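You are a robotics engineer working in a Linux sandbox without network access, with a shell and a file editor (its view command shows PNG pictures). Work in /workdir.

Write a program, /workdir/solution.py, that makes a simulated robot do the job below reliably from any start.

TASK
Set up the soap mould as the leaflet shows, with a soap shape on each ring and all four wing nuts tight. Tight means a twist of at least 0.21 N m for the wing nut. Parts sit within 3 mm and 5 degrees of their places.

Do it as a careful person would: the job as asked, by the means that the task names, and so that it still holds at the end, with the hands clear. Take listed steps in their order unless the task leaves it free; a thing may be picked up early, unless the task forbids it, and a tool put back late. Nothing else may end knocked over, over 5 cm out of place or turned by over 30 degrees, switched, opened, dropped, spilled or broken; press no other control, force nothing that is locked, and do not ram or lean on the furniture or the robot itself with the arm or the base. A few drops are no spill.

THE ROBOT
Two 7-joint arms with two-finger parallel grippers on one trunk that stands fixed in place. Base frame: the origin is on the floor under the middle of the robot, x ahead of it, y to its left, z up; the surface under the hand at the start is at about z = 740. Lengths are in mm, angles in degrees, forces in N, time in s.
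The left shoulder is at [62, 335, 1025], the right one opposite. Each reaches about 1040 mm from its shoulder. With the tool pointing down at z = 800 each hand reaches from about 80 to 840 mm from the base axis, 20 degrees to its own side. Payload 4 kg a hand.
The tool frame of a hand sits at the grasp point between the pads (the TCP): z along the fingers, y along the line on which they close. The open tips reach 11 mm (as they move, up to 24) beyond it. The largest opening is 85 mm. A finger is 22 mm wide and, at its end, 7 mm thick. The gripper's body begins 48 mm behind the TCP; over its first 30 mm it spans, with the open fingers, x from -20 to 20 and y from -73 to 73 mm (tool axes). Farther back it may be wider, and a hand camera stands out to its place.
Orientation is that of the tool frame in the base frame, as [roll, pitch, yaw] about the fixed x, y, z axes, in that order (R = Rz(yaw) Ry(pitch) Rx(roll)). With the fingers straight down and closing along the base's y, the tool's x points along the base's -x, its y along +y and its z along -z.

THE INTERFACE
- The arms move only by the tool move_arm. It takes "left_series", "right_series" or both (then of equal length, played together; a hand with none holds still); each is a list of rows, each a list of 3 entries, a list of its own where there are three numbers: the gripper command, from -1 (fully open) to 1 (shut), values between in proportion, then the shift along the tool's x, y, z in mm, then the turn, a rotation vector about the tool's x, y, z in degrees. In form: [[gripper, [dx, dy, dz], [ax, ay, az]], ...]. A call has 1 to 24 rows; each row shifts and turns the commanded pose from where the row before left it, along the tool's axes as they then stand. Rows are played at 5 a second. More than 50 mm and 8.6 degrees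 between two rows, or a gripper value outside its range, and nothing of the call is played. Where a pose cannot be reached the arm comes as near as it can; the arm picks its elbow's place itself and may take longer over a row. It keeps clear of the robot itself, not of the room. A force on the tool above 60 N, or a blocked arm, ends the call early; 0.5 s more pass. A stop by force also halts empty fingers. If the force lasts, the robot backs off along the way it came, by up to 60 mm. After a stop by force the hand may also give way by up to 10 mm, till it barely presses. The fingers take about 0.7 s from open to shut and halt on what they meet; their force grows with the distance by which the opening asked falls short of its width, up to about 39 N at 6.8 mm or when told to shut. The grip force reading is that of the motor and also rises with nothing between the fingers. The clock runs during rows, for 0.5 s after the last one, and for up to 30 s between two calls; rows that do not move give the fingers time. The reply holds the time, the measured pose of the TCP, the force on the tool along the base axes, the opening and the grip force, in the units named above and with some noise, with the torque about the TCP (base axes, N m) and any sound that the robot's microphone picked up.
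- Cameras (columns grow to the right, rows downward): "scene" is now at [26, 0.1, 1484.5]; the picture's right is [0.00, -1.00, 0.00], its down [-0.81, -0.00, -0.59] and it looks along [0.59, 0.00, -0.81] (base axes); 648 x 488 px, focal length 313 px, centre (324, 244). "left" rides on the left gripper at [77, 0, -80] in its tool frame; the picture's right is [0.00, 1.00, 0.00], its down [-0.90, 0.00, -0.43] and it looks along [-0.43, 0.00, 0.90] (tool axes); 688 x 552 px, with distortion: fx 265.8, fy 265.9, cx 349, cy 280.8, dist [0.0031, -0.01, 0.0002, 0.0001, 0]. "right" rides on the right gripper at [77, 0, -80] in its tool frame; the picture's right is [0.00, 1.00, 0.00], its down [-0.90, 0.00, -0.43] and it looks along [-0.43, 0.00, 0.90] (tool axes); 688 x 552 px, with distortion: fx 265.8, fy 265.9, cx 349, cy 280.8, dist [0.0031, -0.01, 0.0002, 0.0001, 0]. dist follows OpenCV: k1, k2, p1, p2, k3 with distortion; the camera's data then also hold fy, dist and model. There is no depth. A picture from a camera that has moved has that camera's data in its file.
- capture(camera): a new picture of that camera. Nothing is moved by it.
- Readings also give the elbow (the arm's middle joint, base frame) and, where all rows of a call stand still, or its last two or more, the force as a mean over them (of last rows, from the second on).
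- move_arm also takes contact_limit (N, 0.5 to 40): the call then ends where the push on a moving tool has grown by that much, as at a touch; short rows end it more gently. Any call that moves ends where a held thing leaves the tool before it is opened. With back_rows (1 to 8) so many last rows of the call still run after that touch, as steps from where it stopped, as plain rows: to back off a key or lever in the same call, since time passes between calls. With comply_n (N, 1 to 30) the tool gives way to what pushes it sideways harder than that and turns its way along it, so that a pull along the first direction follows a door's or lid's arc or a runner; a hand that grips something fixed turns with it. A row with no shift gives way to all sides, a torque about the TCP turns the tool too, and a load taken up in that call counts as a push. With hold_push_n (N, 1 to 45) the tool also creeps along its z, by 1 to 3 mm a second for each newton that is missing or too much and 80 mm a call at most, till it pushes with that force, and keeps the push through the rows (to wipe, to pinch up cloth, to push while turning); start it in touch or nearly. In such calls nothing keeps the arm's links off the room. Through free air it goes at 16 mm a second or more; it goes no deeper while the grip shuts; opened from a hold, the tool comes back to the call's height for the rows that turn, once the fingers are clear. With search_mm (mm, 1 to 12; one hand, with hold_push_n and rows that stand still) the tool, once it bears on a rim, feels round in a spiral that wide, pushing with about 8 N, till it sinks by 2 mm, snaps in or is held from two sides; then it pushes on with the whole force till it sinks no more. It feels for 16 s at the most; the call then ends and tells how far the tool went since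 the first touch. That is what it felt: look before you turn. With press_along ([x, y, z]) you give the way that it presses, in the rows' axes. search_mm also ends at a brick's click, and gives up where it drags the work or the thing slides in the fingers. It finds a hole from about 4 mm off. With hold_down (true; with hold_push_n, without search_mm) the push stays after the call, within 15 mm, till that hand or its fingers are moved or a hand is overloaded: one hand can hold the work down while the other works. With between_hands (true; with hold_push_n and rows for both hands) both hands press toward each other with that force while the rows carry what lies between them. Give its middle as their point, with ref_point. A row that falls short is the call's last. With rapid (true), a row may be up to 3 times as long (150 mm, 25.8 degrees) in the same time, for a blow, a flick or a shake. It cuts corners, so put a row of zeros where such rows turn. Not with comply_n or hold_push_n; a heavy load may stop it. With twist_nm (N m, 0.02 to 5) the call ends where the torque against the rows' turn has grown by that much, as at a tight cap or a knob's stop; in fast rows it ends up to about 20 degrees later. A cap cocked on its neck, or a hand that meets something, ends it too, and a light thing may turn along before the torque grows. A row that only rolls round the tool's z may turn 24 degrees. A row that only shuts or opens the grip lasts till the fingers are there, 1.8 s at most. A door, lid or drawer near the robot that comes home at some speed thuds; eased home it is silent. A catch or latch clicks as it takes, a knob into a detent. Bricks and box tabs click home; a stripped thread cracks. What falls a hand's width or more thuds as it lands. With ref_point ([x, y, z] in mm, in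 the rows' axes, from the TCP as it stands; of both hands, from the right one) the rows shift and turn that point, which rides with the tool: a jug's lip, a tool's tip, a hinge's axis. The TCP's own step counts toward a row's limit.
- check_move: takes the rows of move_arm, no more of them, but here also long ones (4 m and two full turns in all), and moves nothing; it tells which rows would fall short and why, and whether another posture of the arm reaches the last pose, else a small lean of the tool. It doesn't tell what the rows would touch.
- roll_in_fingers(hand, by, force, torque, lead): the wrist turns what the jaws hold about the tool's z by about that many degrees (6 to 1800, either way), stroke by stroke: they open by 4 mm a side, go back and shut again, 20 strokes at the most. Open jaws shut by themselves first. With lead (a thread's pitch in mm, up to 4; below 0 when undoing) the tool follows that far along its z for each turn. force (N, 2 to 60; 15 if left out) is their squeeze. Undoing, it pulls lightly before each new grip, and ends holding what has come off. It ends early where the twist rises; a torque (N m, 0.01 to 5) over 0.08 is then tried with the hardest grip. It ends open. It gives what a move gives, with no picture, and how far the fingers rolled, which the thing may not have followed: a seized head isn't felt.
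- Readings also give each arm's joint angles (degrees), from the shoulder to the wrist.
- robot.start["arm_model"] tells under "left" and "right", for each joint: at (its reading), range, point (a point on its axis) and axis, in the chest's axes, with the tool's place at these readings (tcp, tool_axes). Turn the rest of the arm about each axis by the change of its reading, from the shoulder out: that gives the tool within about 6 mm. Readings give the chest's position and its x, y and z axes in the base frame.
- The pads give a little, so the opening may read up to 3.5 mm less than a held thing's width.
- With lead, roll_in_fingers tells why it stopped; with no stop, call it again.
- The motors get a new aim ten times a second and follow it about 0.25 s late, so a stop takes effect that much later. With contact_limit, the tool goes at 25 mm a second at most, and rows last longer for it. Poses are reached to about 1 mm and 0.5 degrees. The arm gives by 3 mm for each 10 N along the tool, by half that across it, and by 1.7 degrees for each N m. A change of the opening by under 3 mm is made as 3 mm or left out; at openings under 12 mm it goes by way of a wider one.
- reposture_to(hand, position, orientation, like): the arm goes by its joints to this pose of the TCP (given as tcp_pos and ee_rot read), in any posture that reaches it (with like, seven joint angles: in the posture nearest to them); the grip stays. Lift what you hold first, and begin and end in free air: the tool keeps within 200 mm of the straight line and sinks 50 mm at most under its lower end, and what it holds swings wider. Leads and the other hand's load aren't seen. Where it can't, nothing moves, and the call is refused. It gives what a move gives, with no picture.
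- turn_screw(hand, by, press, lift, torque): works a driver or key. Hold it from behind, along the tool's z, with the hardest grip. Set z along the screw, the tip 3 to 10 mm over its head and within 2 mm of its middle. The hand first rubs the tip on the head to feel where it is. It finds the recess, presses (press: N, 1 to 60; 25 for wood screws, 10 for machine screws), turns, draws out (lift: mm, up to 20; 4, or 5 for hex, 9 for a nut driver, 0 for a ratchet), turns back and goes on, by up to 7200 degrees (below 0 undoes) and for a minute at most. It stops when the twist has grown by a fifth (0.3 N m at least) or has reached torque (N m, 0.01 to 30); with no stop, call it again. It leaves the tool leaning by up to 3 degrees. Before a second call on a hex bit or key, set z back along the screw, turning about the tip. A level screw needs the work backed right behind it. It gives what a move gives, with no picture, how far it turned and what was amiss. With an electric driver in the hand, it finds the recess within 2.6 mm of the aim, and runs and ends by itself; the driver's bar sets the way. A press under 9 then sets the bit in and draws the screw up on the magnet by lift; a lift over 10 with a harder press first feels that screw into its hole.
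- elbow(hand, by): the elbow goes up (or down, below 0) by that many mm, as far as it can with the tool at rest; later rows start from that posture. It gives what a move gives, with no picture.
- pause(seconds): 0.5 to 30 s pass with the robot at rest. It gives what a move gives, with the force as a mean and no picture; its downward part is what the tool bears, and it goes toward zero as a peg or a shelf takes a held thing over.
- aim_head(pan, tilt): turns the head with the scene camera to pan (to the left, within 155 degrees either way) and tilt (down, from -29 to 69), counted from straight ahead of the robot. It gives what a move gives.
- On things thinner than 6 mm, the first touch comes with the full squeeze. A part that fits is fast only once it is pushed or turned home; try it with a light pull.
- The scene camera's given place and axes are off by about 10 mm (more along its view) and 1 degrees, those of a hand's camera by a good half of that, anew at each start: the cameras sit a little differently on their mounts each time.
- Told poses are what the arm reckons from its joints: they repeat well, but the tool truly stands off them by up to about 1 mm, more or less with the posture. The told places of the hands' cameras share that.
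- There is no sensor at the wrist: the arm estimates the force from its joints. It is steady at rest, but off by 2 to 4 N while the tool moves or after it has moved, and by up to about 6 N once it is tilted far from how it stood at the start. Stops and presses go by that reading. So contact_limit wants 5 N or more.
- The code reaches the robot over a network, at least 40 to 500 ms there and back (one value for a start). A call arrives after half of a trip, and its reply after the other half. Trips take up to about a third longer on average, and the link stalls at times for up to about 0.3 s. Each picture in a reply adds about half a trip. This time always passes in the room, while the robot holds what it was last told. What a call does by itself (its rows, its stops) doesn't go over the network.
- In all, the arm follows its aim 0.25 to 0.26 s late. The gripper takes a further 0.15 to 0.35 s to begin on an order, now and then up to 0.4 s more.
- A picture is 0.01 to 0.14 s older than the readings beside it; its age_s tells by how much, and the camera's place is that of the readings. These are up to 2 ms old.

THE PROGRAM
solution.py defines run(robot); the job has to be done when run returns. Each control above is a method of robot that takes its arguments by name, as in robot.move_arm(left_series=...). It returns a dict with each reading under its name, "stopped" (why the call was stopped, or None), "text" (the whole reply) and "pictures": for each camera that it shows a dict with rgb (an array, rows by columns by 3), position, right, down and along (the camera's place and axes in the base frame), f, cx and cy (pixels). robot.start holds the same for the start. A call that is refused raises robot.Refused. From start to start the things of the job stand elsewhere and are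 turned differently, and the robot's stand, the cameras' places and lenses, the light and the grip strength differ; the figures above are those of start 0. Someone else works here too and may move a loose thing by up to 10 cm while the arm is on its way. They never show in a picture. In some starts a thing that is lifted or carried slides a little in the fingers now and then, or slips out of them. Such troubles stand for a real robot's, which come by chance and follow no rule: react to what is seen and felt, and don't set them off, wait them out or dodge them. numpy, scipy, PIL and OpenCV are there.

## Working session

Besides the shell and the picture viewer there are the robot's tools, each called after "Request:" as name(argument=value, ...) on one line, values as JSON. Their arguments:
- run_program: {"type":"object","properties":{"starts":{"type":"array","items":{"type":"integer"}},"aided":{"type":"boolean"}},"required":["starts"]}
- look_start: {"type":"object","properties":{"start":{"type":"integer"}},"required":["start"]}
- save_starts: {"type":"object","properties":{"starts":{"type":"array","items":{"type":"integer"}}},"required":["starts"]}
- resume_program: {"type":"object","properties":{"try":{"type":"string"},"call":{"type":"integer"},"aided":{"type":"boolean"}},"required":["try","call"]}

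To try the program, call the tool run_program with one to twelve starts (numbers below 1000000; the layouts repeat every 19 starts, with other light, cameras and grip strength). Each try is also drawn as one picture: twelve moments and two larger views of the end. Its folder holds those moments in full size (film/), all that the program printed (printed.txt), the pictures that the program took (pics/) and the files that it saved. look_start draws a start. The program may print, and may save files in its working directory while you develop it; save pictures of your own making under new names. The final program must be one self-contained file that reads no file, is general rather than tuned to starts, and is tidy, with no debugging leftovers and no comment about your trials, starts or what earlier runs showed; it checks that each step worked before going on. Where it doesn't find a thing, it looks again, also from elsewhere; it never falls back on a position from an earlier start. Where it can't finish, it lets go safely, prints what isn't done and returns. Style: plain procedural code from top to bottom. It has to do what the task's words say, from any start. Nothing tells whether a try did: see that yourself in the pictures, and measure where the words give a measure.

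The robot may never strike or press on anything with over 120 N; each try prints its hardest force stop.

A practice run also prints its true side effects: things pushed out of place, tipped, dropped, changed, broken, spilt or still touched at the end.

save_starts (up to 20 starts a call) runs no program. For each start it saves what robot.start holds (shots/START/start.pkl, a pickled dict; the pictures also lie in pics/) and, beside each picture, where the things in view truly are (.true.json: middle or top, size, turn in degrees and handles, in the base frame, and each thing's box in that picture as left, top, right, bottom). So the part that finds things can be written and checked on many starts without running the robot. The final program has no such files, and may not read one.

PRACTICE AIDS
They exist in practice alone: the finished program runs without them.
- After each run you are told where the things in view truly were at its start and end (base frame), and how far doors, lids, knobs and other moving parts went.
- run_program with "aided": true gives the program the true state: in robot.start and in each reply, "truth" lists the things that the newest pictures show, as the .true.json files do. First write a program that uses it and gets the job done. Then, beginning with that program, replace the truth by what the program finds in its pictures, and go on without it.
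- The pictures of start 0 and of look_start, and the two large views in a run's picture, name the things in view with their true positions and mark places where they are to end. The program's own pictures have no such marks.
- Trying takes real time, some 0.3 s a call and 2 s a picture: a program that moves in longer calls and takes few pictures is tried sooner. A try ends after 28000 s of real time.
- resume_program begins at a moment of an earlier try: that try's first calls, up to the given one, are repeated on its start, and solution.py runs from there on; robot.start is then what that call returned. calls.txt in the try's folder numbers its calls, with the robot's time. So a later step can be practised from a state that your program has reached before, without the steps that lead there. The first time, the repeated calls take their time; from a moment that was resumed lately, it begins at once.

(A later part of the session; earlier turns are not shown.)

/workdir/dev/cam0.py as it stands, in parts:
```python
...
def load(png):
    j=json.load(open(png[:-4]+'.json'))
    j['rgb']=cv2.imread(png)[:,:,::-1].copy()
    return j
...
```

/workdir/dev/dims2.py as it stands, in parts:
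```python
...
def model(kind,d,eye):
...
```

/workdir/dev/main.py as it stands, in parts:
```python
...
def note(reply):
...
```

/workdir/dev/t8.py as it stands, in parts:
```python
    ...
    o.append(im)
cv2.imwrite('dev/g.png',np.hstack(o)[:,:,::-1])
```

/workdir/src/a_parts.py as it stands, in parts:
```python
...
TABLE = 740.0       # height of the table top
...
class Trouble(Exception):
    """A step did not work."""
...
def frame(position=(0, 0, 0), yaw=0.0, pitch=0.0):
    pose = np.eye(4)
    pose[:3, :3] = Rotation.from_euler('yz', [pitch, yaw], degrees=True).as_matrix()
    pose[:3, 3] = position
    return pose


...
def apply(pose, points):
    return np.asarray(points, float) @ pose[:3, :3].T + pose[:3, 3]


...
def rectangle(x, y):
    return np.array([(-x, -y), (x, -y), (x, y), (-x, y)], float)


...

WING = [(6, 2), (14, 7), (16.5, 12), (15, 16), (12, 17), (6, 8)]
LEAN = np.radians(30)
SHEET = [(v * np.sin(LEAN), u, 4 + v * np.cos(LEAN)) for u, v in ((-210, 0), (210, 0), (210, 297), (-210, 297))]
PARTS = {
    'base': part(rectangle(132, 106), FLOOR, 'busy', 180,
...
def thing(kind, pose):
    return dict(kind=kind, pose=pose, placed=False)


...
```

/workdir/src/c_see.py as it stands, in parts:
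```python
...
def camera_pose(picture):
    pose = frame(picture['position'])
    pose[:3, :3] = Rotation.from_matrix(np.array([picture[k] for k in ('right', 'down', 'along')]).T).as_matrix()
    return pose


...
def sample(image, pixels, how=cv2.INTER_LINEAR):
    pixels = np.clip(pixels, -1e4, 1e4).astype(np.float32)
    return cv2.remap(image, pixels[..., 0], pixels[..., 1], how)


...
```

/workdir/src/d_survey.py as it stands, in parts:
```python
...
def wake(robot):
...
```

```bash
cd /workdir; cat src/c_see.py
```

```text
# ---------------------------------------------------------------- seeing

# Hue, its tolerance, the saturation that counts in full and the least brightness, against the table's.
COLOURS = {'pine': (-60, 16, 0.22, -0.25), 'brown': (-33, 15, 0.2, -0.75), 'blue': (135, 30, 0.18, -0.6),
           'red': (4, 16, 0.45, -0.7), 'yellow': (-80, 14, 0.5, -0.35), 'purple': (50, 20, 0.3, -0.7),
           'brass': (-74, 20, 0.3, -1.6)}


def camera_pose(picture):
    pose = frame(picture['position'])
    pose[:3, :3] = Rotation.from_matrix(np.array([picture[k] for k in ('right', 'down', 'along')]).T).as_matrix()
    return pose


def look(robot, hand):
    picture = robot.capture(camera=hand)['pictures'][hand]
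    told = camera_pose(picture)
    rgb = picture['rgb'].astype(np.float32)
    view = dict(hand=hand, told=told, pose=told @ arms[hand]['fix'], tool=told @ inverse(arms[hand]['mount']),
                focal=np.array([picture['f'], picture['fy']]), centre=np.array([picture['cx'], picture['cy']]),
                dist=picture['dist'], width=arms[hand]['width'], rgb=rgb,
                light=cv2.GaussianBlur((rgb / 255) ** 2.2, (0, 0), 0.7))
    view['clear'] = clear_of_hand(view)
    return view


def project(view, points):
    local = apply(inverse(view['pose']), points)
    depth = np.maximum(local[..., 2], 1.0)
    x, y = local[..., 0] / depth, local[..., 1] / depth
    r2 = np.minimum(x * x + y * y, 3.5)
    k1, k2, p1, p2, k3 = view['dist']
    scale = 1 + r2 * (k1 + r2 * (k2 + r2 * k3))
    return np.stack([x * scale + 2 * p1 * x * y + p2 * (r2 + 2 * x * x),
                     y * scale + p1 * (r2 + 2 * y * y) + 2 * p2 * x * y], -1) * view['focal'] + view['centre']


def sample(image, pixels, how=cv2.INTER_LINEAR):
    pixels = np.clip(pixels, -1e4, 1e4).astype(np.float32)
    return cv2.remap(image, pixels[..., 0], pixels[..., 1], how)


def blank(mask, view, pose, boxes, margin):
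    """Strikes boxes from a mask of the picture."""
    for box in boxes:
        points = apply(pose, corners(box))
        if apply(inverse(view['pose']), points)[:, 2].min() > 5:
            ends = np.linspace(points[:, None], points[None], 4).reshape(-1, 3)
            hull = cv2.convexHull(np.clip(project(view, ends), -3000, 3000).round().astype(np.int32))
            cv2.fillConvexPoly(mask, hull, 0)
            cv2.polylines(mask, [hull], True, 0, 2 * margin + 1)


def clear_of_hand(view):
    mask = np.zeros(view['rgb'].shape[:2], np.uint8)
    mask[4:-4, 4:-4] = 1
    blank(mask, view, view['tool'], hand_boxes(view['width']), 2 if arms[view['hand']]['calibrated'] else 20)
    return mask


def tones(view):
    """Redness, blueness and brightness of each pixel, as logarithms against the table's."""
    if 'tones' not in view:
        log = np.log(cv2.GaussianBlur(view['rgb'], (0, 0), 0.8) + 6)
        values = np.dstack([log[..., 0] - log[..., 1], log[..., 2] - log[..., 1], log.max(2)])
        lit = values[(view['clear'] > 0) & (values[..., 2] > 4.4) & (values[..., 2] < 5.54)][::7]
        arm = arms[view['hand']]
        if 'table' not in arm:
            cool = lit[:, 1] - lit[:, 0]
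            arm['table'] = np.median(lit[cool > np.percentile(cool, 85) - 0.08], 0)
        like = lit[np.linalg.norm(lit[:, :2] - arm['table'][:2], axis=1) < 0.05]
        view['tones'] = values - (np.median(like, 0) if len(like) > 1500 else arm['table'])
    return view['tones']


def likeness(view, colour):
    """How much each pixel looks like this colour, from 0 to 1."""
    red, blue, bright = np.moveaxis(tones(view), 2, 0)
    saturation = np.hypot(red, blue)
    if colour == 'white':
        return np.clip(1.6 - saturation / 0.15, 0, 1) * np.clip((bright + 0.3) / 0.7, 0, 1)
    if colour == 'busy':
        return np.maximum(np.clip(saturation / 0.12 - 0.7, 0, 1), np.clip(bright / 0.12 - 1, 0, 1))
    hue, tolerance, full, darkest = COLOURS[colour]
    off = wrap(np.degrees(np.arctan2(blue, red)) - hue) / tolerance
    return (np.exp(-0.5 * off ** 4) * np.clip(2 * saturation / full - 1, 0, 1)
            * np.clip((bright - darkest) / 0.25 + 0.3, 0, 1)).astype(np.float32)


def hidden(points, eye, bodies):
    covered = np.zeros(len(points), bool)
    for body in bodies:
        local, solids = inverse(body['pose']), PARTS[body['kind']]['solids']
        origin = apply(local, eye)
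        rays = (apply(local, points) - origin + 1e-9)[:, None]
        low, high = (solids[:, :3] + 0.15 - origin) / rays, (solids[:, 3:] - 0.15 - origin) / rays
        enter, leave = np.minimum(low, high).max(2), np.maximum(low, high).min(2)
        covered |= ((enter < leave) & (enter < 1) & (leave > 0)).any(1)
    return covered


def edge_points(view, body):
    """Points a few pixels apart along a body's edges, with their directions and weights."""
    model, eye = PARTS[body['kind']], view['pose'][:3, 3]
    edges = [model['edges']]
    for x, y, radius, low, high in model['posts']:
        sight = (x, y) - apply(inverse(body['pose']), eye)[:2]
        across = np.array([-sight[1], sight[0]]) * radius / max(np.linalg.norm(sight), 1)
        edges += [[*side, low, *side, high, 0.7] for side in ((x, y) + across, (x, y) - across)]
    edges = np.vstack(edges)
    starts, spans = apply(body['pose'], edges[:, :3]), (edges[:, 3:6] - edges[:, :3]) @ body['pose'][:3, :3].T
    sights = starts + spans / 2 - eye
    pixels = np.linalg.norm(np.cross(spans, sights), axis=1) * view['focal'][0] / (sights ** 2).sum(1)
    counts = np.clip(pixels / 3, 1, 120).astype(int)
    index = np.repeat(np.arange(len(edges)), counts)
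    shares = np.concatenate([(np.arange(n) + 0.5) / n for n in counts])
    weights = edges[:, 6] * np.minimum(pixels / 3, 1)
    directions = spans / np.linalg.norm(spans, axis=1)[:, None]
    return starts[index] + spans[index] * shares[:, None], directions[index], weights[index]


def trace(view, bodies, blockers, reach):
    """How strongly the picture changes across the bodies' visible edges, up to reach pixels to each side."""
    points, directions, weights = map(np.concatenate, zip(*[edge_points(view, body) for body in bodies]))
    pixels = project(view, points)
    seen = sample(view['clear'], pixels[None], cv2.INTER_NEAREST)[0] > 0
    near = [body for body in blockers if apart(body['pose'], bodies[0]['pose']) < 330]
    seen[seen] = ~hidden(points[seen], view['pose'][:3, 3], bodies + near)
    if seen.sum() < 8:
        return None
    points, directions, weights, pixels = points[seen], directions[seen], weights[seen], pixels[seen]
    along = project(view, points + 0.2 * directions) - pixels
    along /= np.linalg.norm(along, axis=1)[:, None] + 1e-9
    normal = np.c_[-along[:, 1], along[:, 0]]
    gain = np.stack([((project(view, points + 0.1 * axis) - pixels) * normal).sum(1) * 10 for axis in np.eye(3)], 1)
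    offsets = np.arange(-np.ceil(reach) - 1.5, np.ceil(reach) + 1.6, 0.5)
    lines = pixels[:, None] + normal[:, None] * offsets[:, None]
    profile = sum(sample(view['light'], lines + side * along[:, None], cv2.INTER_CUBIC) for side in (-1, 0, 1)) / 3
    change = np.linalg.norm(profile[:, 3:] - profile[:, :-3], axis=2)
    level = np.maximum(profile[:, 3:] + profile[:, :-3], 0).mean(2) / 2 + 0.01
    strength = np.clip(change / level ** 0.6 / 0.16 - 0.15, 0, 1)
    strength *= sample(view['clear'], (lines[:, 3:] + lines[:, :-3]) / 2, cv2.INTER_NEAREST)
    arm = points - bodies[0]['pose'][:3, 3]
    return dict(offsets=(offsets[3:] + offsets[:-3]) / 2, change=change, strength=strength, weights=weights,
                jacobian=np.c_[gain, np.cross(arm, gain)], pixels=pixels, normal=normal)


def nearest_edges(traced, reach):
    """For each point the offset of the likeliest edge in the picture, and that edge's strength."""
    change, offsets = traced['change'], traced['offsets']
    peaks = (change[:, 1:-1] > change[:, :-2]) & (change[:, 1:-1] >= change[:, 2:])
    score = peaks * traced['strength'][:, 1:-1] * np.exp(-0.5 * (offsets[1:-1] / (0.6 * reach)) ** 2)
    rows, best = np.arange(len(change)), score.argmax(1) + 1
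    before, peak, after = (change[rows, best + k] for k in (-1, 0, 1))
    fine = np.clip(0.25 * (before - after) / np.minimum(before - 2 * peak + after, -1e-9), -0.5, 0.5)
    return offsets[best] + fine, traced['strength'][rows, best] * (score.max(1) > 0)


def move_bodies(bodies, twist):
    change = twisted(bodies[0]['pose'], twist) @ inverse(bodies[0]['pose'])
    for body in bodies:
        body['pose'] = change @ body['pose']


def sweep(views, bodies, blockers, shift, turn):
    """Moves the bodies over the table, by up to this shift and turn, to where most of their edges show."""
    nearest = min(np.linalg.norm(view['pose'][:3, 3] - bodies[0]['pose'][:3, 3]) for view in views)
    size = np.abs(PARTS[bodies[0]['kind']]['top']).max()
    scale = 1.2 * views[0]['focal'][0] / max(nearest - PARTS[bodies[0]['kind']]['height'], 80)
    swing = np.radians(turn) * size
    step = max(1.2 / scale, shift / 10, swing / 8)
    shifts, swings = (np.arange(-round(limit / step), round(limit / step) + 1) * step for limit in (shift, swing))
    grid = np.stack(np.meshgrid(shifts, shifts, swings / size), -1).reshape(-1, 3)
    score = np.zeros(len(grid))
    for view in views:
        traced = trace(view, bodies, blockers, min(60, (1.4 * shift + swing) * scale))
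        if traced:
            change, offsets = traced['change'], traced['offsets']
            crests = traced['strength'] * (change >= cv2.dilate(change, np.ones((1, 3), np.uint8)))
            spread = 2 * int(step * scale) + 1
            crests = cv2.blur(cv2.dilate(crests, np.ones((1, spread), np.uint8)), (spread, 1))
            rows = np.arange(0, len(crests), 1 + len(crests) // 400)
            moved = grid @ traced['jacobian'][rows][:, [0, 1, 5]].T
            columns = np.clip(((moved - offsets[0]) * 2).round().astype(int), 0, len(offsets) - 1)
            score += crests[rows, columns] @ traced['weights'][rows] * len(crests) / len(rows)
    distance = ((grid * (1, 1, size)) ** 2).sum(1) / (2 * shift ** 2 + swing ** 2)
    x, y, angle = grid[np.argmax(score * (1 - 0.1 * distance))]
    move_bodies(bodies, np.array([x, y, 0, 0, 0, angle]))


def fit(views, bodies, blockers, slack, reaches=(5, 3, 2, 1.5)):
    """Moves the bodies as one onto their edges in the pictures. slack: how far each of x, y, z and the
    turns about them may be off. Returns the share of their visible edges that the pictures bear out."""
    start, support = bodies[0]['pose'], 0.0
    prior = np.diag(1 / (np.r_[slack[:3], np.radians(slack[3:])] + 1e-6) ** 2)
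    for reach in reaches:
        traces = [t for t in (trace(view, bodies, blockers, reach) for view in views) if t]
        if not traces:
            return 0.0
        offsets, strengths = map(np.concatenate, zip(*[nearest_edges(t, reach) for t in traces]))
        jacobian, weights = (np.concatenate([t[key] for t in traces]) for key in ('jacobian', 'weights'))
        so_far, twist = twist_between(start, bodies[0]['pose']), np.zeros(6)
        for width in (0.6 * reach, 0.4 * reach, 0.25 * reach, 0.25 * reach):
            trust = 4 * weights * strengths / (1 + ((offsets - jacobian @ twist) / width) ** 2) ** 2
            twist = np.linalg.solve(jacobian.T @ (jacobian * trust[:, None]) + prior,
                                    jacobian.T @ (trust * offsets) - prior @ so_far)
        move_bodies(bodies, twist)
        agrees = (np.abs(offsets - jacobian @ twist) < 0.8) * np.minimum(2 * strengths, 1)
        support = agrees @ weights / (weights.sum() + 3)
    return support


ON_TABLE = (10, 10, 0, 0, 0, 10)


def plan_view(views, colour, known, centre, span, height, step):
    """The pictures' likeness to a colour on a level plane, with known things struck out."""
    xs, ys = (centre[k] + np.arange(-span[k], span[k] + step / 2, step) for k in (0, 1))
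    grid = np.dstack([*np.meshgrid(xs, ys), np.full((len(ys), len(xs)), height)])
    total, weights = 0, 1e-9
    for view in views:
        mask = view['clear'].copy()
        for body in known:
            model = PARTS[body['kind']]
            posts = [(x - r, y - r, low, x + r, y + r, high) for x, y, r, low, high in model['posts']]
            blank(mask, view, body['pose'], list(model['solids']) + posts, 2)
        pixels, sights = project(view, grid), view['pose'][:3, 3] - grid
        distance = np.linalg.norm(sights, axis=2)
        weight = sample(mask, pixels, cv2.INTER_NEAREST) * (sights[..., 2] / distance) ** 6 * (300 / distance) ** 2
        total, weights = total + weight * sample(likeness(view, colour), pixels), weights + weight
    return (total / weights).astype(np.float32), xs, ys


def stencil(kind, yaw, step):
    """A filter for the part's top against a band around it."""
    top = PARTS[kind]['top']
    outline = apply(frame(yaw=yaw), np.c_[top, np.zeros(len(top))])[:, :2] / step
    band = int(8 / step)
    half = np.abs(outline).max(0).astype(int) + band + 2
    inside = np.zeros(2 * half[::-1] + 1, np.uint8)
    cv2.fillPoly(inside, [((outline + half) * 16).round().astype(np.int32)], 1, shift=4)
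    around = cv2.dilate(inside, cv2.getStructuringElement(cv2.MORPH_ELLIPSE, (2 * band + 1,) * 2)) - inside
    return (inside / inside.sum() - around / around.sum()).astype(np.float32)


def sightings(kind, views, known, centre, span, count):
    """The likeliest places of a part by its colour and outline, best first, with their scores."""
    model = PARTS[kind]
    size = np.abs(model['top']).max()
    step = 1.5 if size < 30 or max(span) < 200 else 2.5
    scene, xs, ys = plan_view(views, model['colour'], known, centre, np.add(span, size), TABLE + model['height'], step)
    yaws = np.arange(-30, 31, 3) if kind == 'leaflet' else np.arange(
        0, model['period'] if size < 30 else 180, 12 if size < 30 else 2.5)
    best, best_yaw = np.full(scene.shape, -1.0, np.float32), np.zeros(scene.shape)
    for yaw in yaws:
        score = cv2.filter2D(scene, -1, stencil(kind, yaw, step), borderType=cv2.BORDER_CONSTANT)
        best_yaw[score > best] = yaw
        best = np.maximum(best, score)
    best *= np.outer(np.abs(ys - centre[1]) <= span[1], np.abs(xs - centre[0]) <= span[0])
    found = []
    for _ in range(count):
        row, column = np.unravel_index(best.argmax(), best.shape)
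        pose = frame((xs[column], ys[row], TABLE), best_yaw[row, column])
        found.append((float(best[row, column]), pose))
        room = rectangle(*(np.abs(model['top']).max(0) + 12))
        outline = (apply(pose, np.c_[room, np.zeros(4)])[:, :2] - (xs[0], ys[0])) / step
        cv2.fillPoly(best, [outline.round().astype(np.int32)], 0)
    return found


def measure(kind, pose, views, known, shift=10):
    """The part that fits best near this pose, either way round and on the table or in the rack."""
    model, results = PARTS[kind], []
    small = np.abs(model['top']).max() < 30
    views = sorted(views, key=lambda view: apart(view['pose'], pose))[:3]
    for height in (0, RACK) if kind in ('end wall', 'long divider', 'cross divider') else (0,):
        for turn in (0, 180) if kind.endswith('wall') else (0,):
            body = thing(kind, frame((*pose[:2, 3], TABLE + height), yaw_of(pose) + turn))
            sweep(views, [body], known, shift, 20 if small else 3)
            results.append((fit(views, [body], known, ON_TABLE), body))
    return max(results, key=lambda result: result[0])
```

```bash
cd /workdir; cat src/d_survey.py src/z_run.py dev/build.sh dev/harness.py dev/t9.py dev/cam0.py dev/grid.py
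```

```text
# ---------------------------------------------------------------- getting to know the table

KIT = {'long wall': 2, 'clamp bar': 2, 'end wall': 2, 'long divider': 1, 'cross divider': 2,
       'heart': 2, 'flower': 2, 'star': 2, 'wing nut': 4}
WHOLE_TABLE = ((530, 0), (370, 720))
CAMERA = np.array([77.0, 0, -80])


def wake(robot):
    start = robot.start
    chest = frame(start['chest position'])
    chest[:3, :3] = np.array(start['chest axes']).T
    things.clear()
    for hand in HANDS:
        model = start['arm_model'][hand]
        arms[hand] = dict(model=model, chest=chest, shoulder=apply(chest, model['point'][1]), grip=-1.0,
                          fix=np.eye(4), calibrated=False, parked=True)
    note(start)
    for hand in HANDS:
        arms[hand]['mount'] = inverse(arms[hand]['tool']) @ camera_pose(start['pictures'][hand])
    for hand in HANDS[::-1]:
        straighten(robot, hand, rest_pose(hand))


def with_camera_at(position, azimuth, lean=0.0):
    pose = tool_frame(STILL, azimuth, lean)
    return shifted(pose, position - apply(pose, CAMERA))


def look_over_table(robot, hand):
    views = []
    spots = {'left': [(400, 580, 90, 5), (450, 330, 90, 5), (380, 130, 90, 0)],
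             'right': [(380, -230, 90, -15), (450, -200, 90, 5), (450, 20, 90, 5)]}
    for x, y, azimuth, lean in spots[hand]:
        travel(robot, hand, with_camera_at((x, y, TABLE + 370), azimuth, lean))
        views.append(look(robot, hand))
    return views


def find_base(views):
    for _, pose in sightings('base', views, [], *WHOLE_TABLE, 3):
        nearest = min(views, key=lambda view: apart(view['pose'], pose))
        for turn in (0, 90):
            support, base = measure('base', pose @ frame(yaw=turn), [nearest], [], 25)
            if support > 0.5:
                return base
    raise Trouble('the mould base is not to be seen')


def calibrate(robot, hand, base, earlier):
    """Finds how the camera sits on the hand, from views of the base from all sides."""
    arm, views = arms[hand], []
    middle = apply(base['pose'], (0, 0, FLOOR))
    outward = bearing(hand, tool_frame(middle, 0))
    for turn, height in ((90, 230), (0, 190), (-90, 230)):
        azimuth = outward + turn
        spot = middle + apply(frame(yaw=azimuth), (50, 0, height))
        travel(robot, hand, with_camera_at(spot, azimuth, 5))
        views.append(look(robot, hand))
    marks = np.c_[rectangle(130, 100), np.full(4, FLOOR)]
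    for shift in (16, 3):
        seen = []
        for view in views:
            body = thing('base', base['pose'])
            sweep([view], [body], [], shift, 2)
            if fit([view], [body], [], (10, 10, 10, 3, 3, 3), (8, 5, 3, 2, 1.5)) > 0.5:
                seen.append((view['told'], apply(inverse(view['pose']) @ body['pose'], marks)))
        if len(seen) < 3:
            raise Trouble('the %s camera cannot be calibrated' % hand)

        def misfit(x):
            place = apply(frame((x[6], x[7], TABLE), x[8]), marks)
            fix = twisted(np.eye(4), x[:6])
            return np.concatenate([(apply(told @ fix, points) - place).ravel() for told, points in seen])

        result = least_squares(misfit, np.r_[np.zeros(6), base['pose'][:2, 3], yaw_of(base['pose'])])
        base['pose'] = frame((*result.x[6:8], TABLE), result.x[8])
        arm.update(fix=twisted(np.eye(4), result.x[:6]), calibrated=True)
        for view in views + earlier:
            view['pose'] = view['told'] @ arm['fix']
            view['clear'] = clear_of_hand(view)
    print('%s camera calibrated to %.2f mm' % (hand, result.fun.std()))
    return views


def find_all(kind, views, count, centre, span):
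    """Adds up to count more parts of this kind to what is known."""
    added = []
    for score, pose in sightings(kind, views, things, centre, span, count + 3):
        if len(added) < count and score > 0.12:
            support, body = measure(kind, pose, views, things)
            print('   ', kind, round(score, 2), round(support, 2), body['pose'][:3, 3].round(1), round(yaw_of(body['pose']), 1))
            if support > 0.4 and all(apart(body['pose'], t['pose']) > 15 for t in all_of(kind)):
                things.append(body)
                added.append(body)
    return added


def survey(robot):
    views = {'left': look_over_table(robot, 'left')}
    base = find_base(views['left'])
    things.append(base)
    find_all('leaflet', views['left'], 1, (720, 50), (220, 300))
    views['left'] += calibrate(robot, 'left', base, views['left'])
    views['right'] = look_over_table(robot, 'right')
    views['right'] += calibrate(robot, 'right', base, views['right'])
    views = views['left'] + views['right']
    things[:] = [base]
    find_all('leaflet', views, 1, (720, 50), (220, 300))
    for kind, count in KIT.items():
        find_all(kind, views, count, *WHOLE_TABLE)
    return views


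def run(robot):
    wake(robot)
    survey(robot)
    sheet = all_of('leaflet')[0]['pose']
    spot = apply(sheet, (22.6, -101.4, 43))
    for hand in ('right',):
        for az, d, up, lean in ((180, 110, 130, 0),(90, 40, 170, 0)):
            travel(robot, hand, with_camera_at(spot + apply(frame(yaw=yaw_of(sheet)), (-d, 0, up)), az + yaw_of(sheet), lean))
            look(robot, hand)
    for t in all_of('wing nut')[:2]:
        p = t['pose'][:3, 3]
        az = yaw_of(t['pose'])
        az = min((az + 90 * k for k in range(4)), key=lambda a: abs(wrap(a - 90)))
        travel(robot, 'left', tool_frame((p[0], p[1], TABLE + 75), az))
        look(robot, 'left')
#!/bin/bash
# build.sh [final | dev [extra python lines]]
cd /workdir
cat src/[a-z]_*.py > dev/main.py
if [ "$1" = final ]; then cp dev/main.py solution.py; else cat dev/main.py dev/harness.py > solution.py; echo "$2" >> solution.py; fi
python3 -c "import ast;ast.parse(open('solution.py').read())"


# ======== dev harness
import pickle as _pickle, time as _time, os as _os, traceback as _tb
class _Rec:
    def __init__(self, robot, replay=None, n=0):
        self.r=robot; self.Refused=robot.Refused; self.log=[]; self.old=[]
        self.start=robot.start
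        if replay:
            L=[]
            with open(replay,'rb') as f:
                try:
                    while True: L.append(_pickle.load(f))
                except EOFError: pass
            self.start=L[0]; self.old=L[1:n+1]
        self.f=open('log.pkl','wb'); _pickle.dump(self.start,self.f); self.n=0
    def __getattr__(self,name):
        def call(**kw):
            self.n+=1
            if self.old:
                m,k,rep=self.old.pop(0)
                assert m==name,(self.n,m,name)
                if not self.old: print('==== live after call',self.n)
            else:
                try: rep=getattr(self.r,name)(**kw)
                except self.Refused as e: rep=('refused',str(e))
            _pickle.dump((name,kw,rep),self.f); self.f.flush()
            if isinstance(rep,tuple): print('  #',self.n,name,'REFUSED',rep[1]); raise self.Refused(rep[1])
            if rep.get('stopped') or VERBOSE:
                h=kw.get('hand') or ('left' if 'left_series' in kw else 'right')
                if name!='capture' and not self.old: print('  #',self.n,name,h,{k:v for k,v in kw.items() if 'series' not in k and k not in('hand','like')},'t',rep['t'],rep[h+'_tcp_pos'],rep[h+'_ee_rot'],'w',rep[h+'_grip_width'],'F',rep[h+'_wrist_force'],'M',rep[h+'_wrist_torque'],rep['stopped'] or '',[l for l in rep['text'].split('\n') if ':' not in l[:32] or l.startswith(('sound','heard'))])
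            return rep
        return call
VERBOSE=False; REPLAY=None; NCALL=0
_run=run
def run(robot):
    _run(_Rec(robot,REPLAY,NCALL))
import sys,pickle,time; sys.path.insert(0,'dev')
from main import *
import main
class R:
    def __init__(s,k): s.start=pickle.load(open(f'shots/{k}/start.pkl','rb'))
    def reposture_to(s,**kw): print(kw); return s.start
    def capture(s,camera): return s.start
for k in (0,5,14):
    r=R(k);wake(r)
    vs=[look(r,h) for h in HANDS]
    t=time.time()
    try: things.append(find_base(vs));print(things[0]['pose'][:3,3],yaw_of(things[0]['pose']))
    except Trouble as e: print(e)
    find_all('leaflet', vs, 1, (720, 50), (220, 300))
    for kind,c in KIT.items(): find_all(kind,vs,c,*WHOLE_TABLE)
    print(time.time()-t)
for hand,sp in {'left': [(400, 580, 90, 5), (450, 330, 90, 5), (380, 130, 90, 0)],'right': [(380, -230, 90, -15), (450, -200, 90, 5), (450, 20, 90, 5)]}.items():
    for x,y,a,l in sp: print(hand,*[np.round(v) for v in posture(hand,with_camera_at((x,y,1110),a,l))])
import numpy as np, cv2, pickle, json
from scipy.spatial.transform import Rotation as Rot
def load(png):
    j=json.load(open(png[:-4]+'.json'))
    j['rgb']=cv2.imread(png)[:,:,::-1].copy()
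    return j
def camera(pic,corr=np.zeros(6)):
    R=np.array([pic['right'],pic['down'],pic['along']],float).T
    u,_,vt=np.linalg.svd(R);R=u@vt
    p=np.array(pic['position'],float)+R@corr[:3]
    R=R@Rot.from_rotvec(corr[3:6]).as_matrix()
    s=1+(corr[6] if len(corr)>6 else 0)
    return dict(p=p,R=R,f=np.array([pic['f'],pic.get('fy',pic['f'])])*s,c=np.array([pic['cx'],pic['cy']]),k=np.array(pic.get('dist',np.zeros(5))),rgb=pic['rgb'])
def project(cam,X):
    Y=(X-cam['p'])@cam['R']
    z=np.maximum(Y[...,2],1e-3)
    x,y=Y[...,0]/z,Y[...,1]/z
    r2=np.minimum(x*x+y*y,4.0)
    k1,k2,p1,p2,k3=cam['k']
    s=1+r2*(k1+r2*(k2+r2*k3))
    return np.stack([x*s+2*p1*x*y+p2*(r2+2*x*x),y*s+p1*(r2+2*y*y)+2*p2*x*y],-1)*cam['f']+cam['c']
def ortho(cam,c,yaw,hw,hh,res):
    a=np.radians(yaw);ex=np.array([np.cos(a),np.sin(a),0]);ey=np.array([-np.sin(a),np.cos(a),0])
    u,v=np.meshgrid(np.arange(-hw,hw+1e-6,res),np.arange(hh,-hh-1e-6,-res))
    X=np.array(c)+u[...,None]*ex+v[...,None]*ey
    uv=project(cam,X).astype(np.float32)
    return cv2.remap(cam['rgb'],uv[...,0],uv[...,1],cv2.INTER_CUBIC)
def ticks(im,hw,hh,res,step=10):
    im=im.copy()
    for x in range(-int(hw//step)*step,int(hw)+1,step):
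        px=int(round((x+hw)/res));cv2.line(im,(px,0),(px,8),(0,255,0),1)
        if x%(2*step)==0: cv2.putText(im,str(x),(px-10,20),0,0.35,(0,160,0),1)
    for y in range(-int(hh//step)*step,int(hh)+1,step):
        py=int(round((hh-y)/res));cv2.line(im,(0,py),(8,py),(0,255,0),1)
        if y%(2*step)==0: cv2.putText(im,str(y),(10,py+3),0,0.35,(0,160,0),1)
    return im
import sys, cv2, numpy as np
# grid.py out cols scale rot files...
out,cols,sc,rot=sys.argv[1],int(sys.argv[2]),float(sys.argv[3]),int(sys.argv[4])
ims=[]
for f in sys.argv[5:]:
    im=cv2.imread(f)
    if rot: im=im[::-1,::-1].copy()
    im=cv2.resize(im,None,fx=sc,fy=sc,interpolation=cv2.INTER_CUBIC if sc>1 else cv2.INTER_AREA)
    cv2.putText(im,f.split('/')[-1],(5,20),0,0.6,(0,255,0),2)
    ims.append(im)
H=max(i.shape[0] for i in ims);W=max(i.shape[1] for i in ims)
ims=[cv2.copyMakeBorder(i,0,H-i.shape[0],0,W-i.shape[1],0) for i in ims]
while len(ims)%cols: ims.append(ims[0]*0)
cv2.imwrite(out,np.vstack([np.hstack(ims[i:i+cols]) for i in range(0,len(ims),cols)]))
```

View /workdir/start0/pics/000_scene.png

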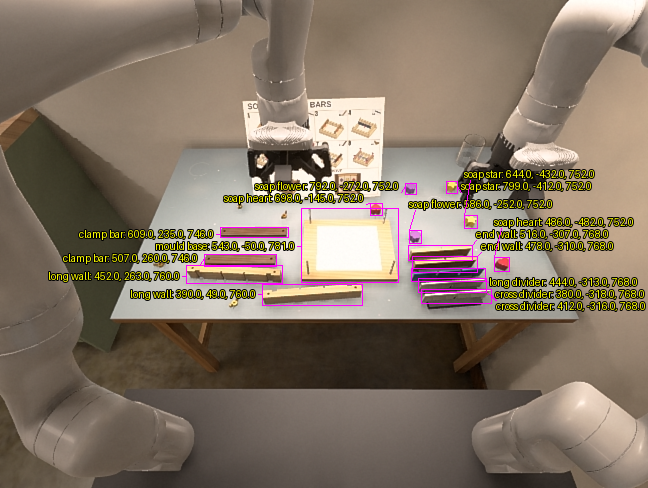

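View /workdir/dev/m1.png

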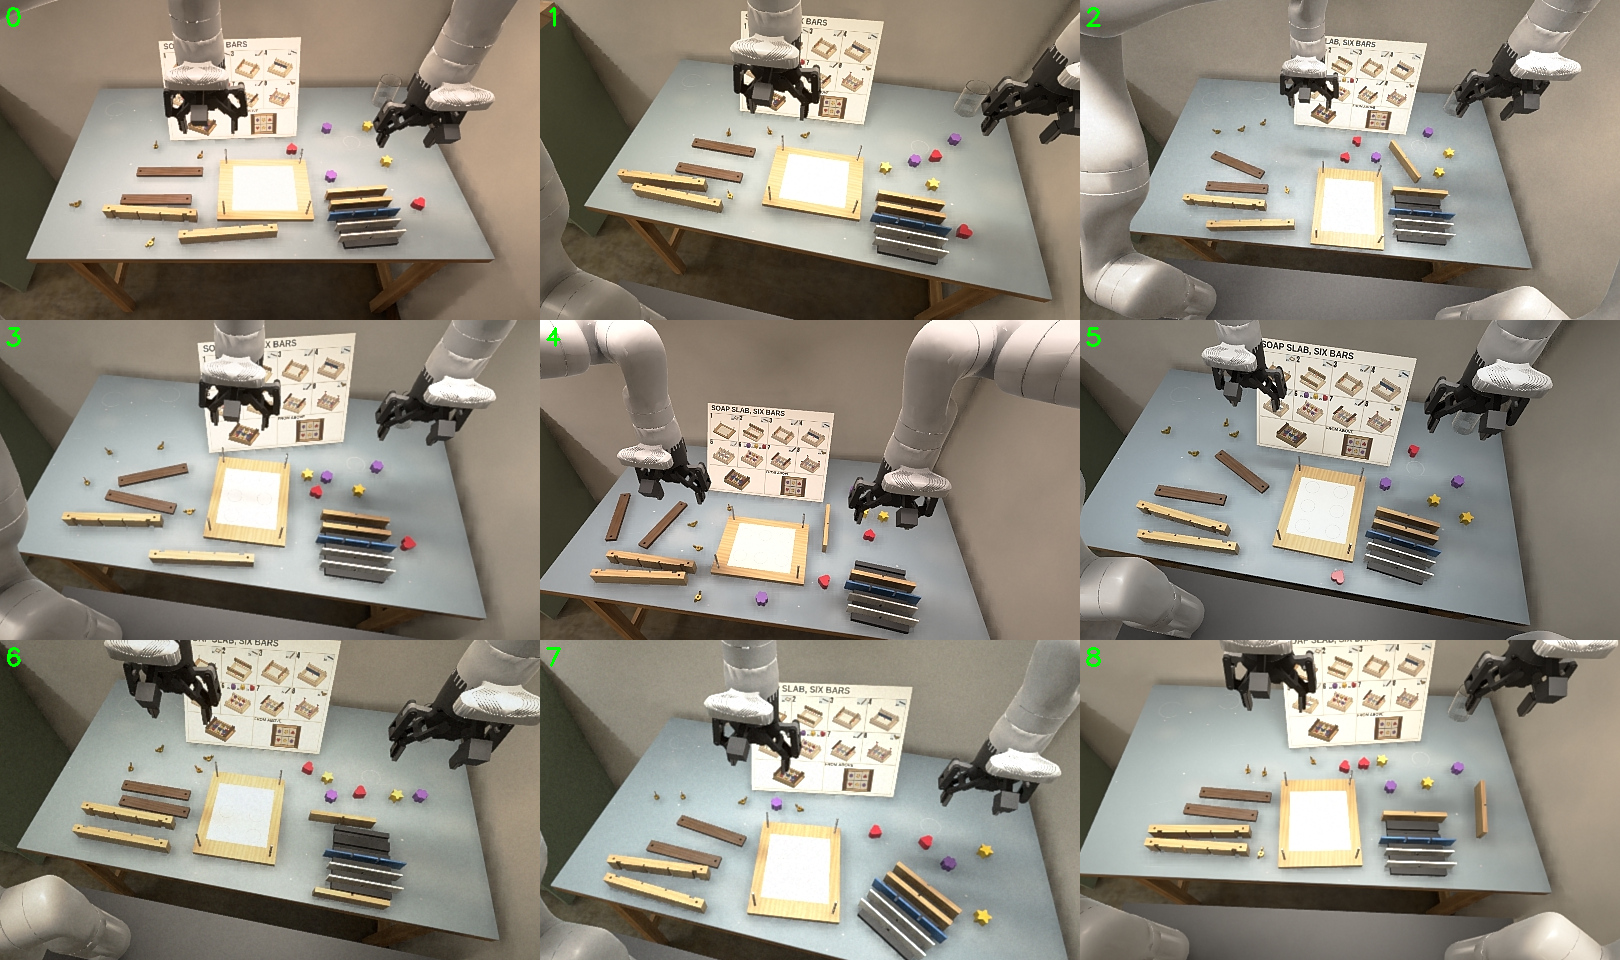

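```bash
cd /workdir; ls shots/0 shots/0/pics; cat shots/0/pics/*scene*.true.json | head -c 3500; ls runs/*/pics | head -100
```

```text
shots/0:
pics
start.pkl

shots/0/pics:
000_left.json
000_left.png
000_left.true.json
000_right.json
000_right.png
000_right.true.json
000_scene.json
000_scene.png
000_scene.true.json
{"time_s": 0.0, "things": [{"name": "mould base", "centre": [543.0, -50.0, 781.0], "size": [264.0, 212.0, 83.0], "yaw": -90.0, "tilt": 0, "foot_top_z": [740.0, 823.0], "box": [301, 208, 398, 282]}, {"name": "long divider", "centre": [444.0, -313.0, 768.0], "size": [190.0, 4.0, 40.0], "yaw": -85.0, "tilt": 0, "foot_top_z": [748.0, 788.0], "box": [411, 268, 485, 281]}, {"name": "long wall", "centre": [390.0, 49.0, 760.0], "size": [254.0, 20.0, 40.0], "yaw": -85.0, "tilt": 0, "foot_top_z": [740.0, 780.0], "box": [262, 284, 362, 305]}, {"name": "end wall", "centre": [478.0, -310.0, 768.0], "size": [168.0, 12.0, 40.0], "yaw": -85.0, "tilt": 0, "foot_top_z": [748.0, 788.0], "box": [412, 256, 477, 272]}, {"name": "cross divider", "centre": [380.0, -318.0, 768.0], "size": [168.0, 4.0, 40.0], "yaw": -85.0, "tilt": 0, "foot_top_z": [748.0, 788.0], "box": [421, 289, 491, 303]}, {"name": "clamp bar", "centre": [507.0, 260.0, 746.0], "size": [202.0, 32.0, 12.0], "yaw": -90.0, "tilt": 0, "foot_top_z": [740.0, 752.0], "box": [204, 254, 276, 266]}, {"name": "long wall", "centre": [452.0, 263.0, 760.0], "size": [254.0, 20.0, 40.0], "yaw": 87.0, "tilt": 0, "foot_top_z": [740.0, 780.0], "box": [186, 265, 282, 283]}, {"name": "end wall", "centre": [516.0, -307.0, 768.0], "size": [168.0, 12.0, 40.0], "yaw": -85.0, "tilt": 0, "foot_top_z": [748.0, 788.0], "box": [408, 245, 472, 260]}, {"name": "cross divider", "centre": [412.0, -316.0, 768.0], "size": [168.0, 4.0, 40.0], "yaw":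 -85.0, "tilt": 0, "foot_top_z": [748.0, 788.0], "box": [418, 278, 486, 292]}, {"name": "clamp bar", "centre": [609.0, 235.0, 746.0], "size": [202.0, 32.0, 12.0], "yaw": 90.0, "tilt": 0, "foot_top_z": [740.0, 752.0], "box": [220, 227, 288, 237]}, {"name": "soap heart", "centre": [486.0, -482.0, 752.0], "size": [34.0, 31.0, 24.0], "yaw": -69.0, "tilt": 0, "foot_top_z": [740.0, 764.0], "box": [494, 257, 509, 271]}, {"name": "soap star", "centre": [799.0, -412.0, 752.0], "size": [33.0, 31.0, 24.0], "yaw": 163.0, "tilt": 0, "foot_top_z": [740.0, 764.0], "box": [446, 181, 457, 193]}, {"name": "soap flower", "centre": [792.0, -272.0, 752.0], "size": [30.0, 33.0, 24.0], "yaw": 72.0, "tilt": 0, "foot_top_z": [740.0, 764.0], "box": [405, 183, 416, 194]}, {"name": "soap flower", "centre": [586.0, -252.0, 752.0], "size": [30.0, 33.0, 24.0], "yaw": 10.0, "tilt": 0, "foot_top_z": [740.0, 764.0], "box": [409, 230, 421, 243]}, {"name": "soap star", "centre": [644.0, -432.0, 752.0], "size": [33.0, 31.0, 24.0], "yaw": -32.0, "tilt": 0, "foot_top_z": [740.0, 764.0], "box": [464, 215, 477, 228]}, {"name": "soap heart", "centre": [698.0, -145.0, 752.0], "size": [34.0, 31.0, 24.0], "yaw": 91.0, "tilt": 0, "foot_top_z": [740.0, 764.0], "box": [370, 203, 382, 215]}]}runs/002_start1/pics:
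000_left.json
000_left.png
000_right.json
000_right.png
000_scene.json
000_scene.png

runs/003_start0/pics:
000_left.json
000_left.png
000_right.json
000_right.png
000_scene.json
000_scene.png
002_left.json
002_left.png
004_left.json
004_left.png
006_left.json
006_left.png
009_left.json
009_left.png
011_left.json
011_left.png
013_left.json
013_left.png
015_left.json
015_left.png
018_left.json
018_left.png
020_left.json
020_left.png
022_left.json
022_left.png
026_right.json
026_right.png
028_right.json
028_right.png
030_right.json
030_right.png
033_right.json
033_right.png
034_scene.json
034_scene.png

runs/004_start0/pics:
000_left.json
000_left.png
000_right.json
000_right.png
000_scene.json
000_scene.png
003_left.json
003_left.png
006_left.json
006_left.png
008_left.json
008_left.png
010_left.json
010_left.png
013_left.json
013_left.png
015_left.json
015_left.png
018_left.json
018_left.png
020_left.json
020_left.png
057_left.json
057_left.png
059_left.json
059_left.png
062_left.json
062_left.png
064_left.json
064_left.png
066_left.json
066_left.png
068_left.json
068_left.png
072_right.json
072_right.png
075_right.json
075_right.png
077_right.json
077_right.png
079_right.json
079_right.png
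081_right.json
081_right.png
084_right.json
084_right.png
087_right.json
087_right.png
089_right.json
089_right.png

runs/005_start11/pics:
000_left.json
```

```bash
cd /workdir; python3 - <<'E'
import re
s=open('src/c_see.py').read()
s=s.replace('''def project(view, points):''','''def look_from_head(robot):
    picture = robot.capture(camera='scene')['pictures']['scene']
    return dict(pose=camera_pose(picture), focal=np.full(2, picture['f']), dist=np.zeros(5),
                centre=np.array([picture['cx'], picture['cy']]), rgb=picture['rgb'].astype(np.float32))


def project(view, points):''')
s=s.replace('''    yaws = np.arange(-30, 31, 3) if kind == 'leaflet' else np.arange(
        0, model['period'] if size < 30 else 180, 12 if size < 30 else 2.5)
''','''    yaws = np.arange(0, model['period'], 12) if size < 30 else np.arange(0, 180, 2.5)
''')
open('src/c_see.py','w').write(s)
s=open('src/a_parts.py').read()
s=s.replace('''LEAN = np.radians(30)
SHEET = [(v * np.sin(LEAN), u, 4 + v * np.cos(LEAN)) for u, v in ((-210, 0), (210, 0), (210, 297), (-210, 297))]
''','''SHEET = on_sheet(rectangle(210, 148.5) + (0, 148.5))
''')
s=s.replace('''WING = [''','''def on_sheet(points):
    """Points of the leaning leaflet, given to the right of and up from the middle of its foot."""
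    right, up = np.moveaxis(np.asarray(points, float), -1, 0)
    return np.stack([up * np.sin(np.radians(30)), -right, 4 + up * np.cos(np.radians(30))], -1)


WING = [''')
open('src/a_parts.py','w').write(s)
s=open('src/d_survey.py').read()
s=s.replace('''def find_base(views):''','''def find_leaflet(robot):
    """The place at which a leaning sheet is brightest against what lies around it."""
    for pan, tilt in ((0, 50), (12, 45), (-12, 45)):
        note(robot.aim_head(pan=pan, tilt=tilt))
        view = look_from_head(robot)
        bright = np.log(cv2.GaussianBlur(view['rgb'].min(2), (0, 0), 1.0) + 6)
        rims = [rectangle(210 + margin, 148.5 + margin) + (0, 148.5) for margin in (-7, 9)]
        rims = on_sheet([np.linspace(rim, np.roll(rim, -1, 0), 14)[1:-1].reshape(-1, 2) for rim in rims])
        best = (0, (800, 0), 0)
        for step, count, turn in ((10, 36, 3), (2, 6, 0.7)):
            offsets = np.arange(-count, count + 1) * step
            feet = np.stack(np.meshgrid(best[1][0] + offsets, best[1][1] + offsets, TABLE), -1).reshape(-1, 3)
            for yaw in best[2] + turn * np.arange(-10, 11):
                inside, outside = (sample(bright, project(view, feet[:, None] + apply(frame(yaw=yaw), rim)))
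                                   for rim in rims)
                scores = np.clip(inside - outside, -0.3, 0.3).mean(1) / 0.3
                best = max(best, (scores.max(), tuple(feet[scores.argmax()]), yaw))
        if best[0] > 0.5:
            print(best)
            return thing('leaflet', frame(*best[1:]))
    raise Trouble('the leaflet is not to be seen')


def find_base(views):''')
open('src/d_survey.py','w').write(s)
E
dev/build.sh final
cat > dev/t10.py <<'E'
import sys,pickle,time; sys.path.insert(0,'dev')
from main import *
class R:
    def __init__(s,k): s.start=pickle.load(open(f'shots/{k}/start.pkl','rb'))
    def reposture_to(s,**kw): return s.start
    def aim_head(s,**kw): return s.start
    def capture(s,camera): return s.start
ims=[]
for k in range(19):
    r=R(k);wake(r);t=time.time()
    try: l=find_leaflet(r)
    except Trouble as e: print(k,e); continue
    v=look_from_head(r); im=v['rgb'][...,::-1].astype(np.uint8).copy()
    cv2.polylines(im,[project(v,apply(l['pose'],SHEET)).round().astype(np.int32)],True,(0,0,255),1)
    ims.append(im[40:250,190:460])
print(time.time()-t)
while len(ims)%5: ims.append(ims[0]*0)
cv2.imwrite('dev/g.png',np.vstack([np.hstack(ims[i:i+5]) for i in range(0,len(ims),5)]))
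E
python3 dev/t10.py
```

```text
(np.float32(0.68138576), (np.float64(754.0), np.float64(26.0), np.float64(740.0)), np.float64(1.4))
(np.float32(0.60639364), (np.float64(804.0), np.float64(118.0), np.float64(740.0)), np.float64(3.0))
(np.float32(0.7151447), (np.float64(682.0), np.float64(-32.0), np.float64(740.0)), np.float64(-0.7))
(np.float32(0.73829514), (np.float64(652.0), np.float64(-18.0), np.float64(740.0)), np.float64(12.9))
(np.float32(0.68686545), (np.float64(782.0), np.float64(170.0), np.float64(740.0)), np.float64(-2.5999999999999996))
(np.float32(0.80522853), (np.float64(576.0), np.float64(104.0), np.float64(740.0)), np.float64(-3.0))
(np.float32(0.7668489), (np.float64(694.0), np.float64(102.0), np.float64(740.0)), np.float64(2.3))
(np.float32(0.80749744), (np.float64(684.0), np.float64(42.0), np.float64(740.0)), np.float64(10.4))
(np.float32(0.8066037), (np.float64(700.0), np.float64(-90.0), np.float64(740.0)), np.float64(3.9000000000000004))
(np.float32(0.7538183), (np.float64(716.0), np.float64(-176.0), np.float64(740.0)), np.float64(2.3))
10 the leaflet is not to be seen
(np.float32(0.7836193), (np.float64(742.0), np.float64(-120.0), np.float64(740.0)), np.float64(6.7))
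(np.float32(0.74603814), (np.float64(724.0), np.float64(26.0), np.float64(740.0)), np.float64(5.1))
(np.float32(0.64986324), (np.float64(1018.0), np.float64(-10.0), np.float64(740.0)), np.float64(1.6))
(np.float32(0.7291284), (np.float64(636.0), np.float64(178.0), np.float64(740.0)), np.float64(-1.6))
(np.float32(0.80579156), (np.float64(682.0), np.float64(98.0), np.float64(740.0)), np.float64(-7.4))
(np.float32(0.6575278), (np.float64(788.0), np.float64(190.0), np.float64(740.0)), np.float64(-9.0))
(np.float32(0.59972405), (np.float64(730.0), np.float64(-126.0), np.float64(740.0)), np.float64(-6.7))
(np.float32(0.5570565), (np.float64(812.0), np.float64(-164.0), np.float64(740.0)), np.float64(2.8))
0.8160011768341064
```

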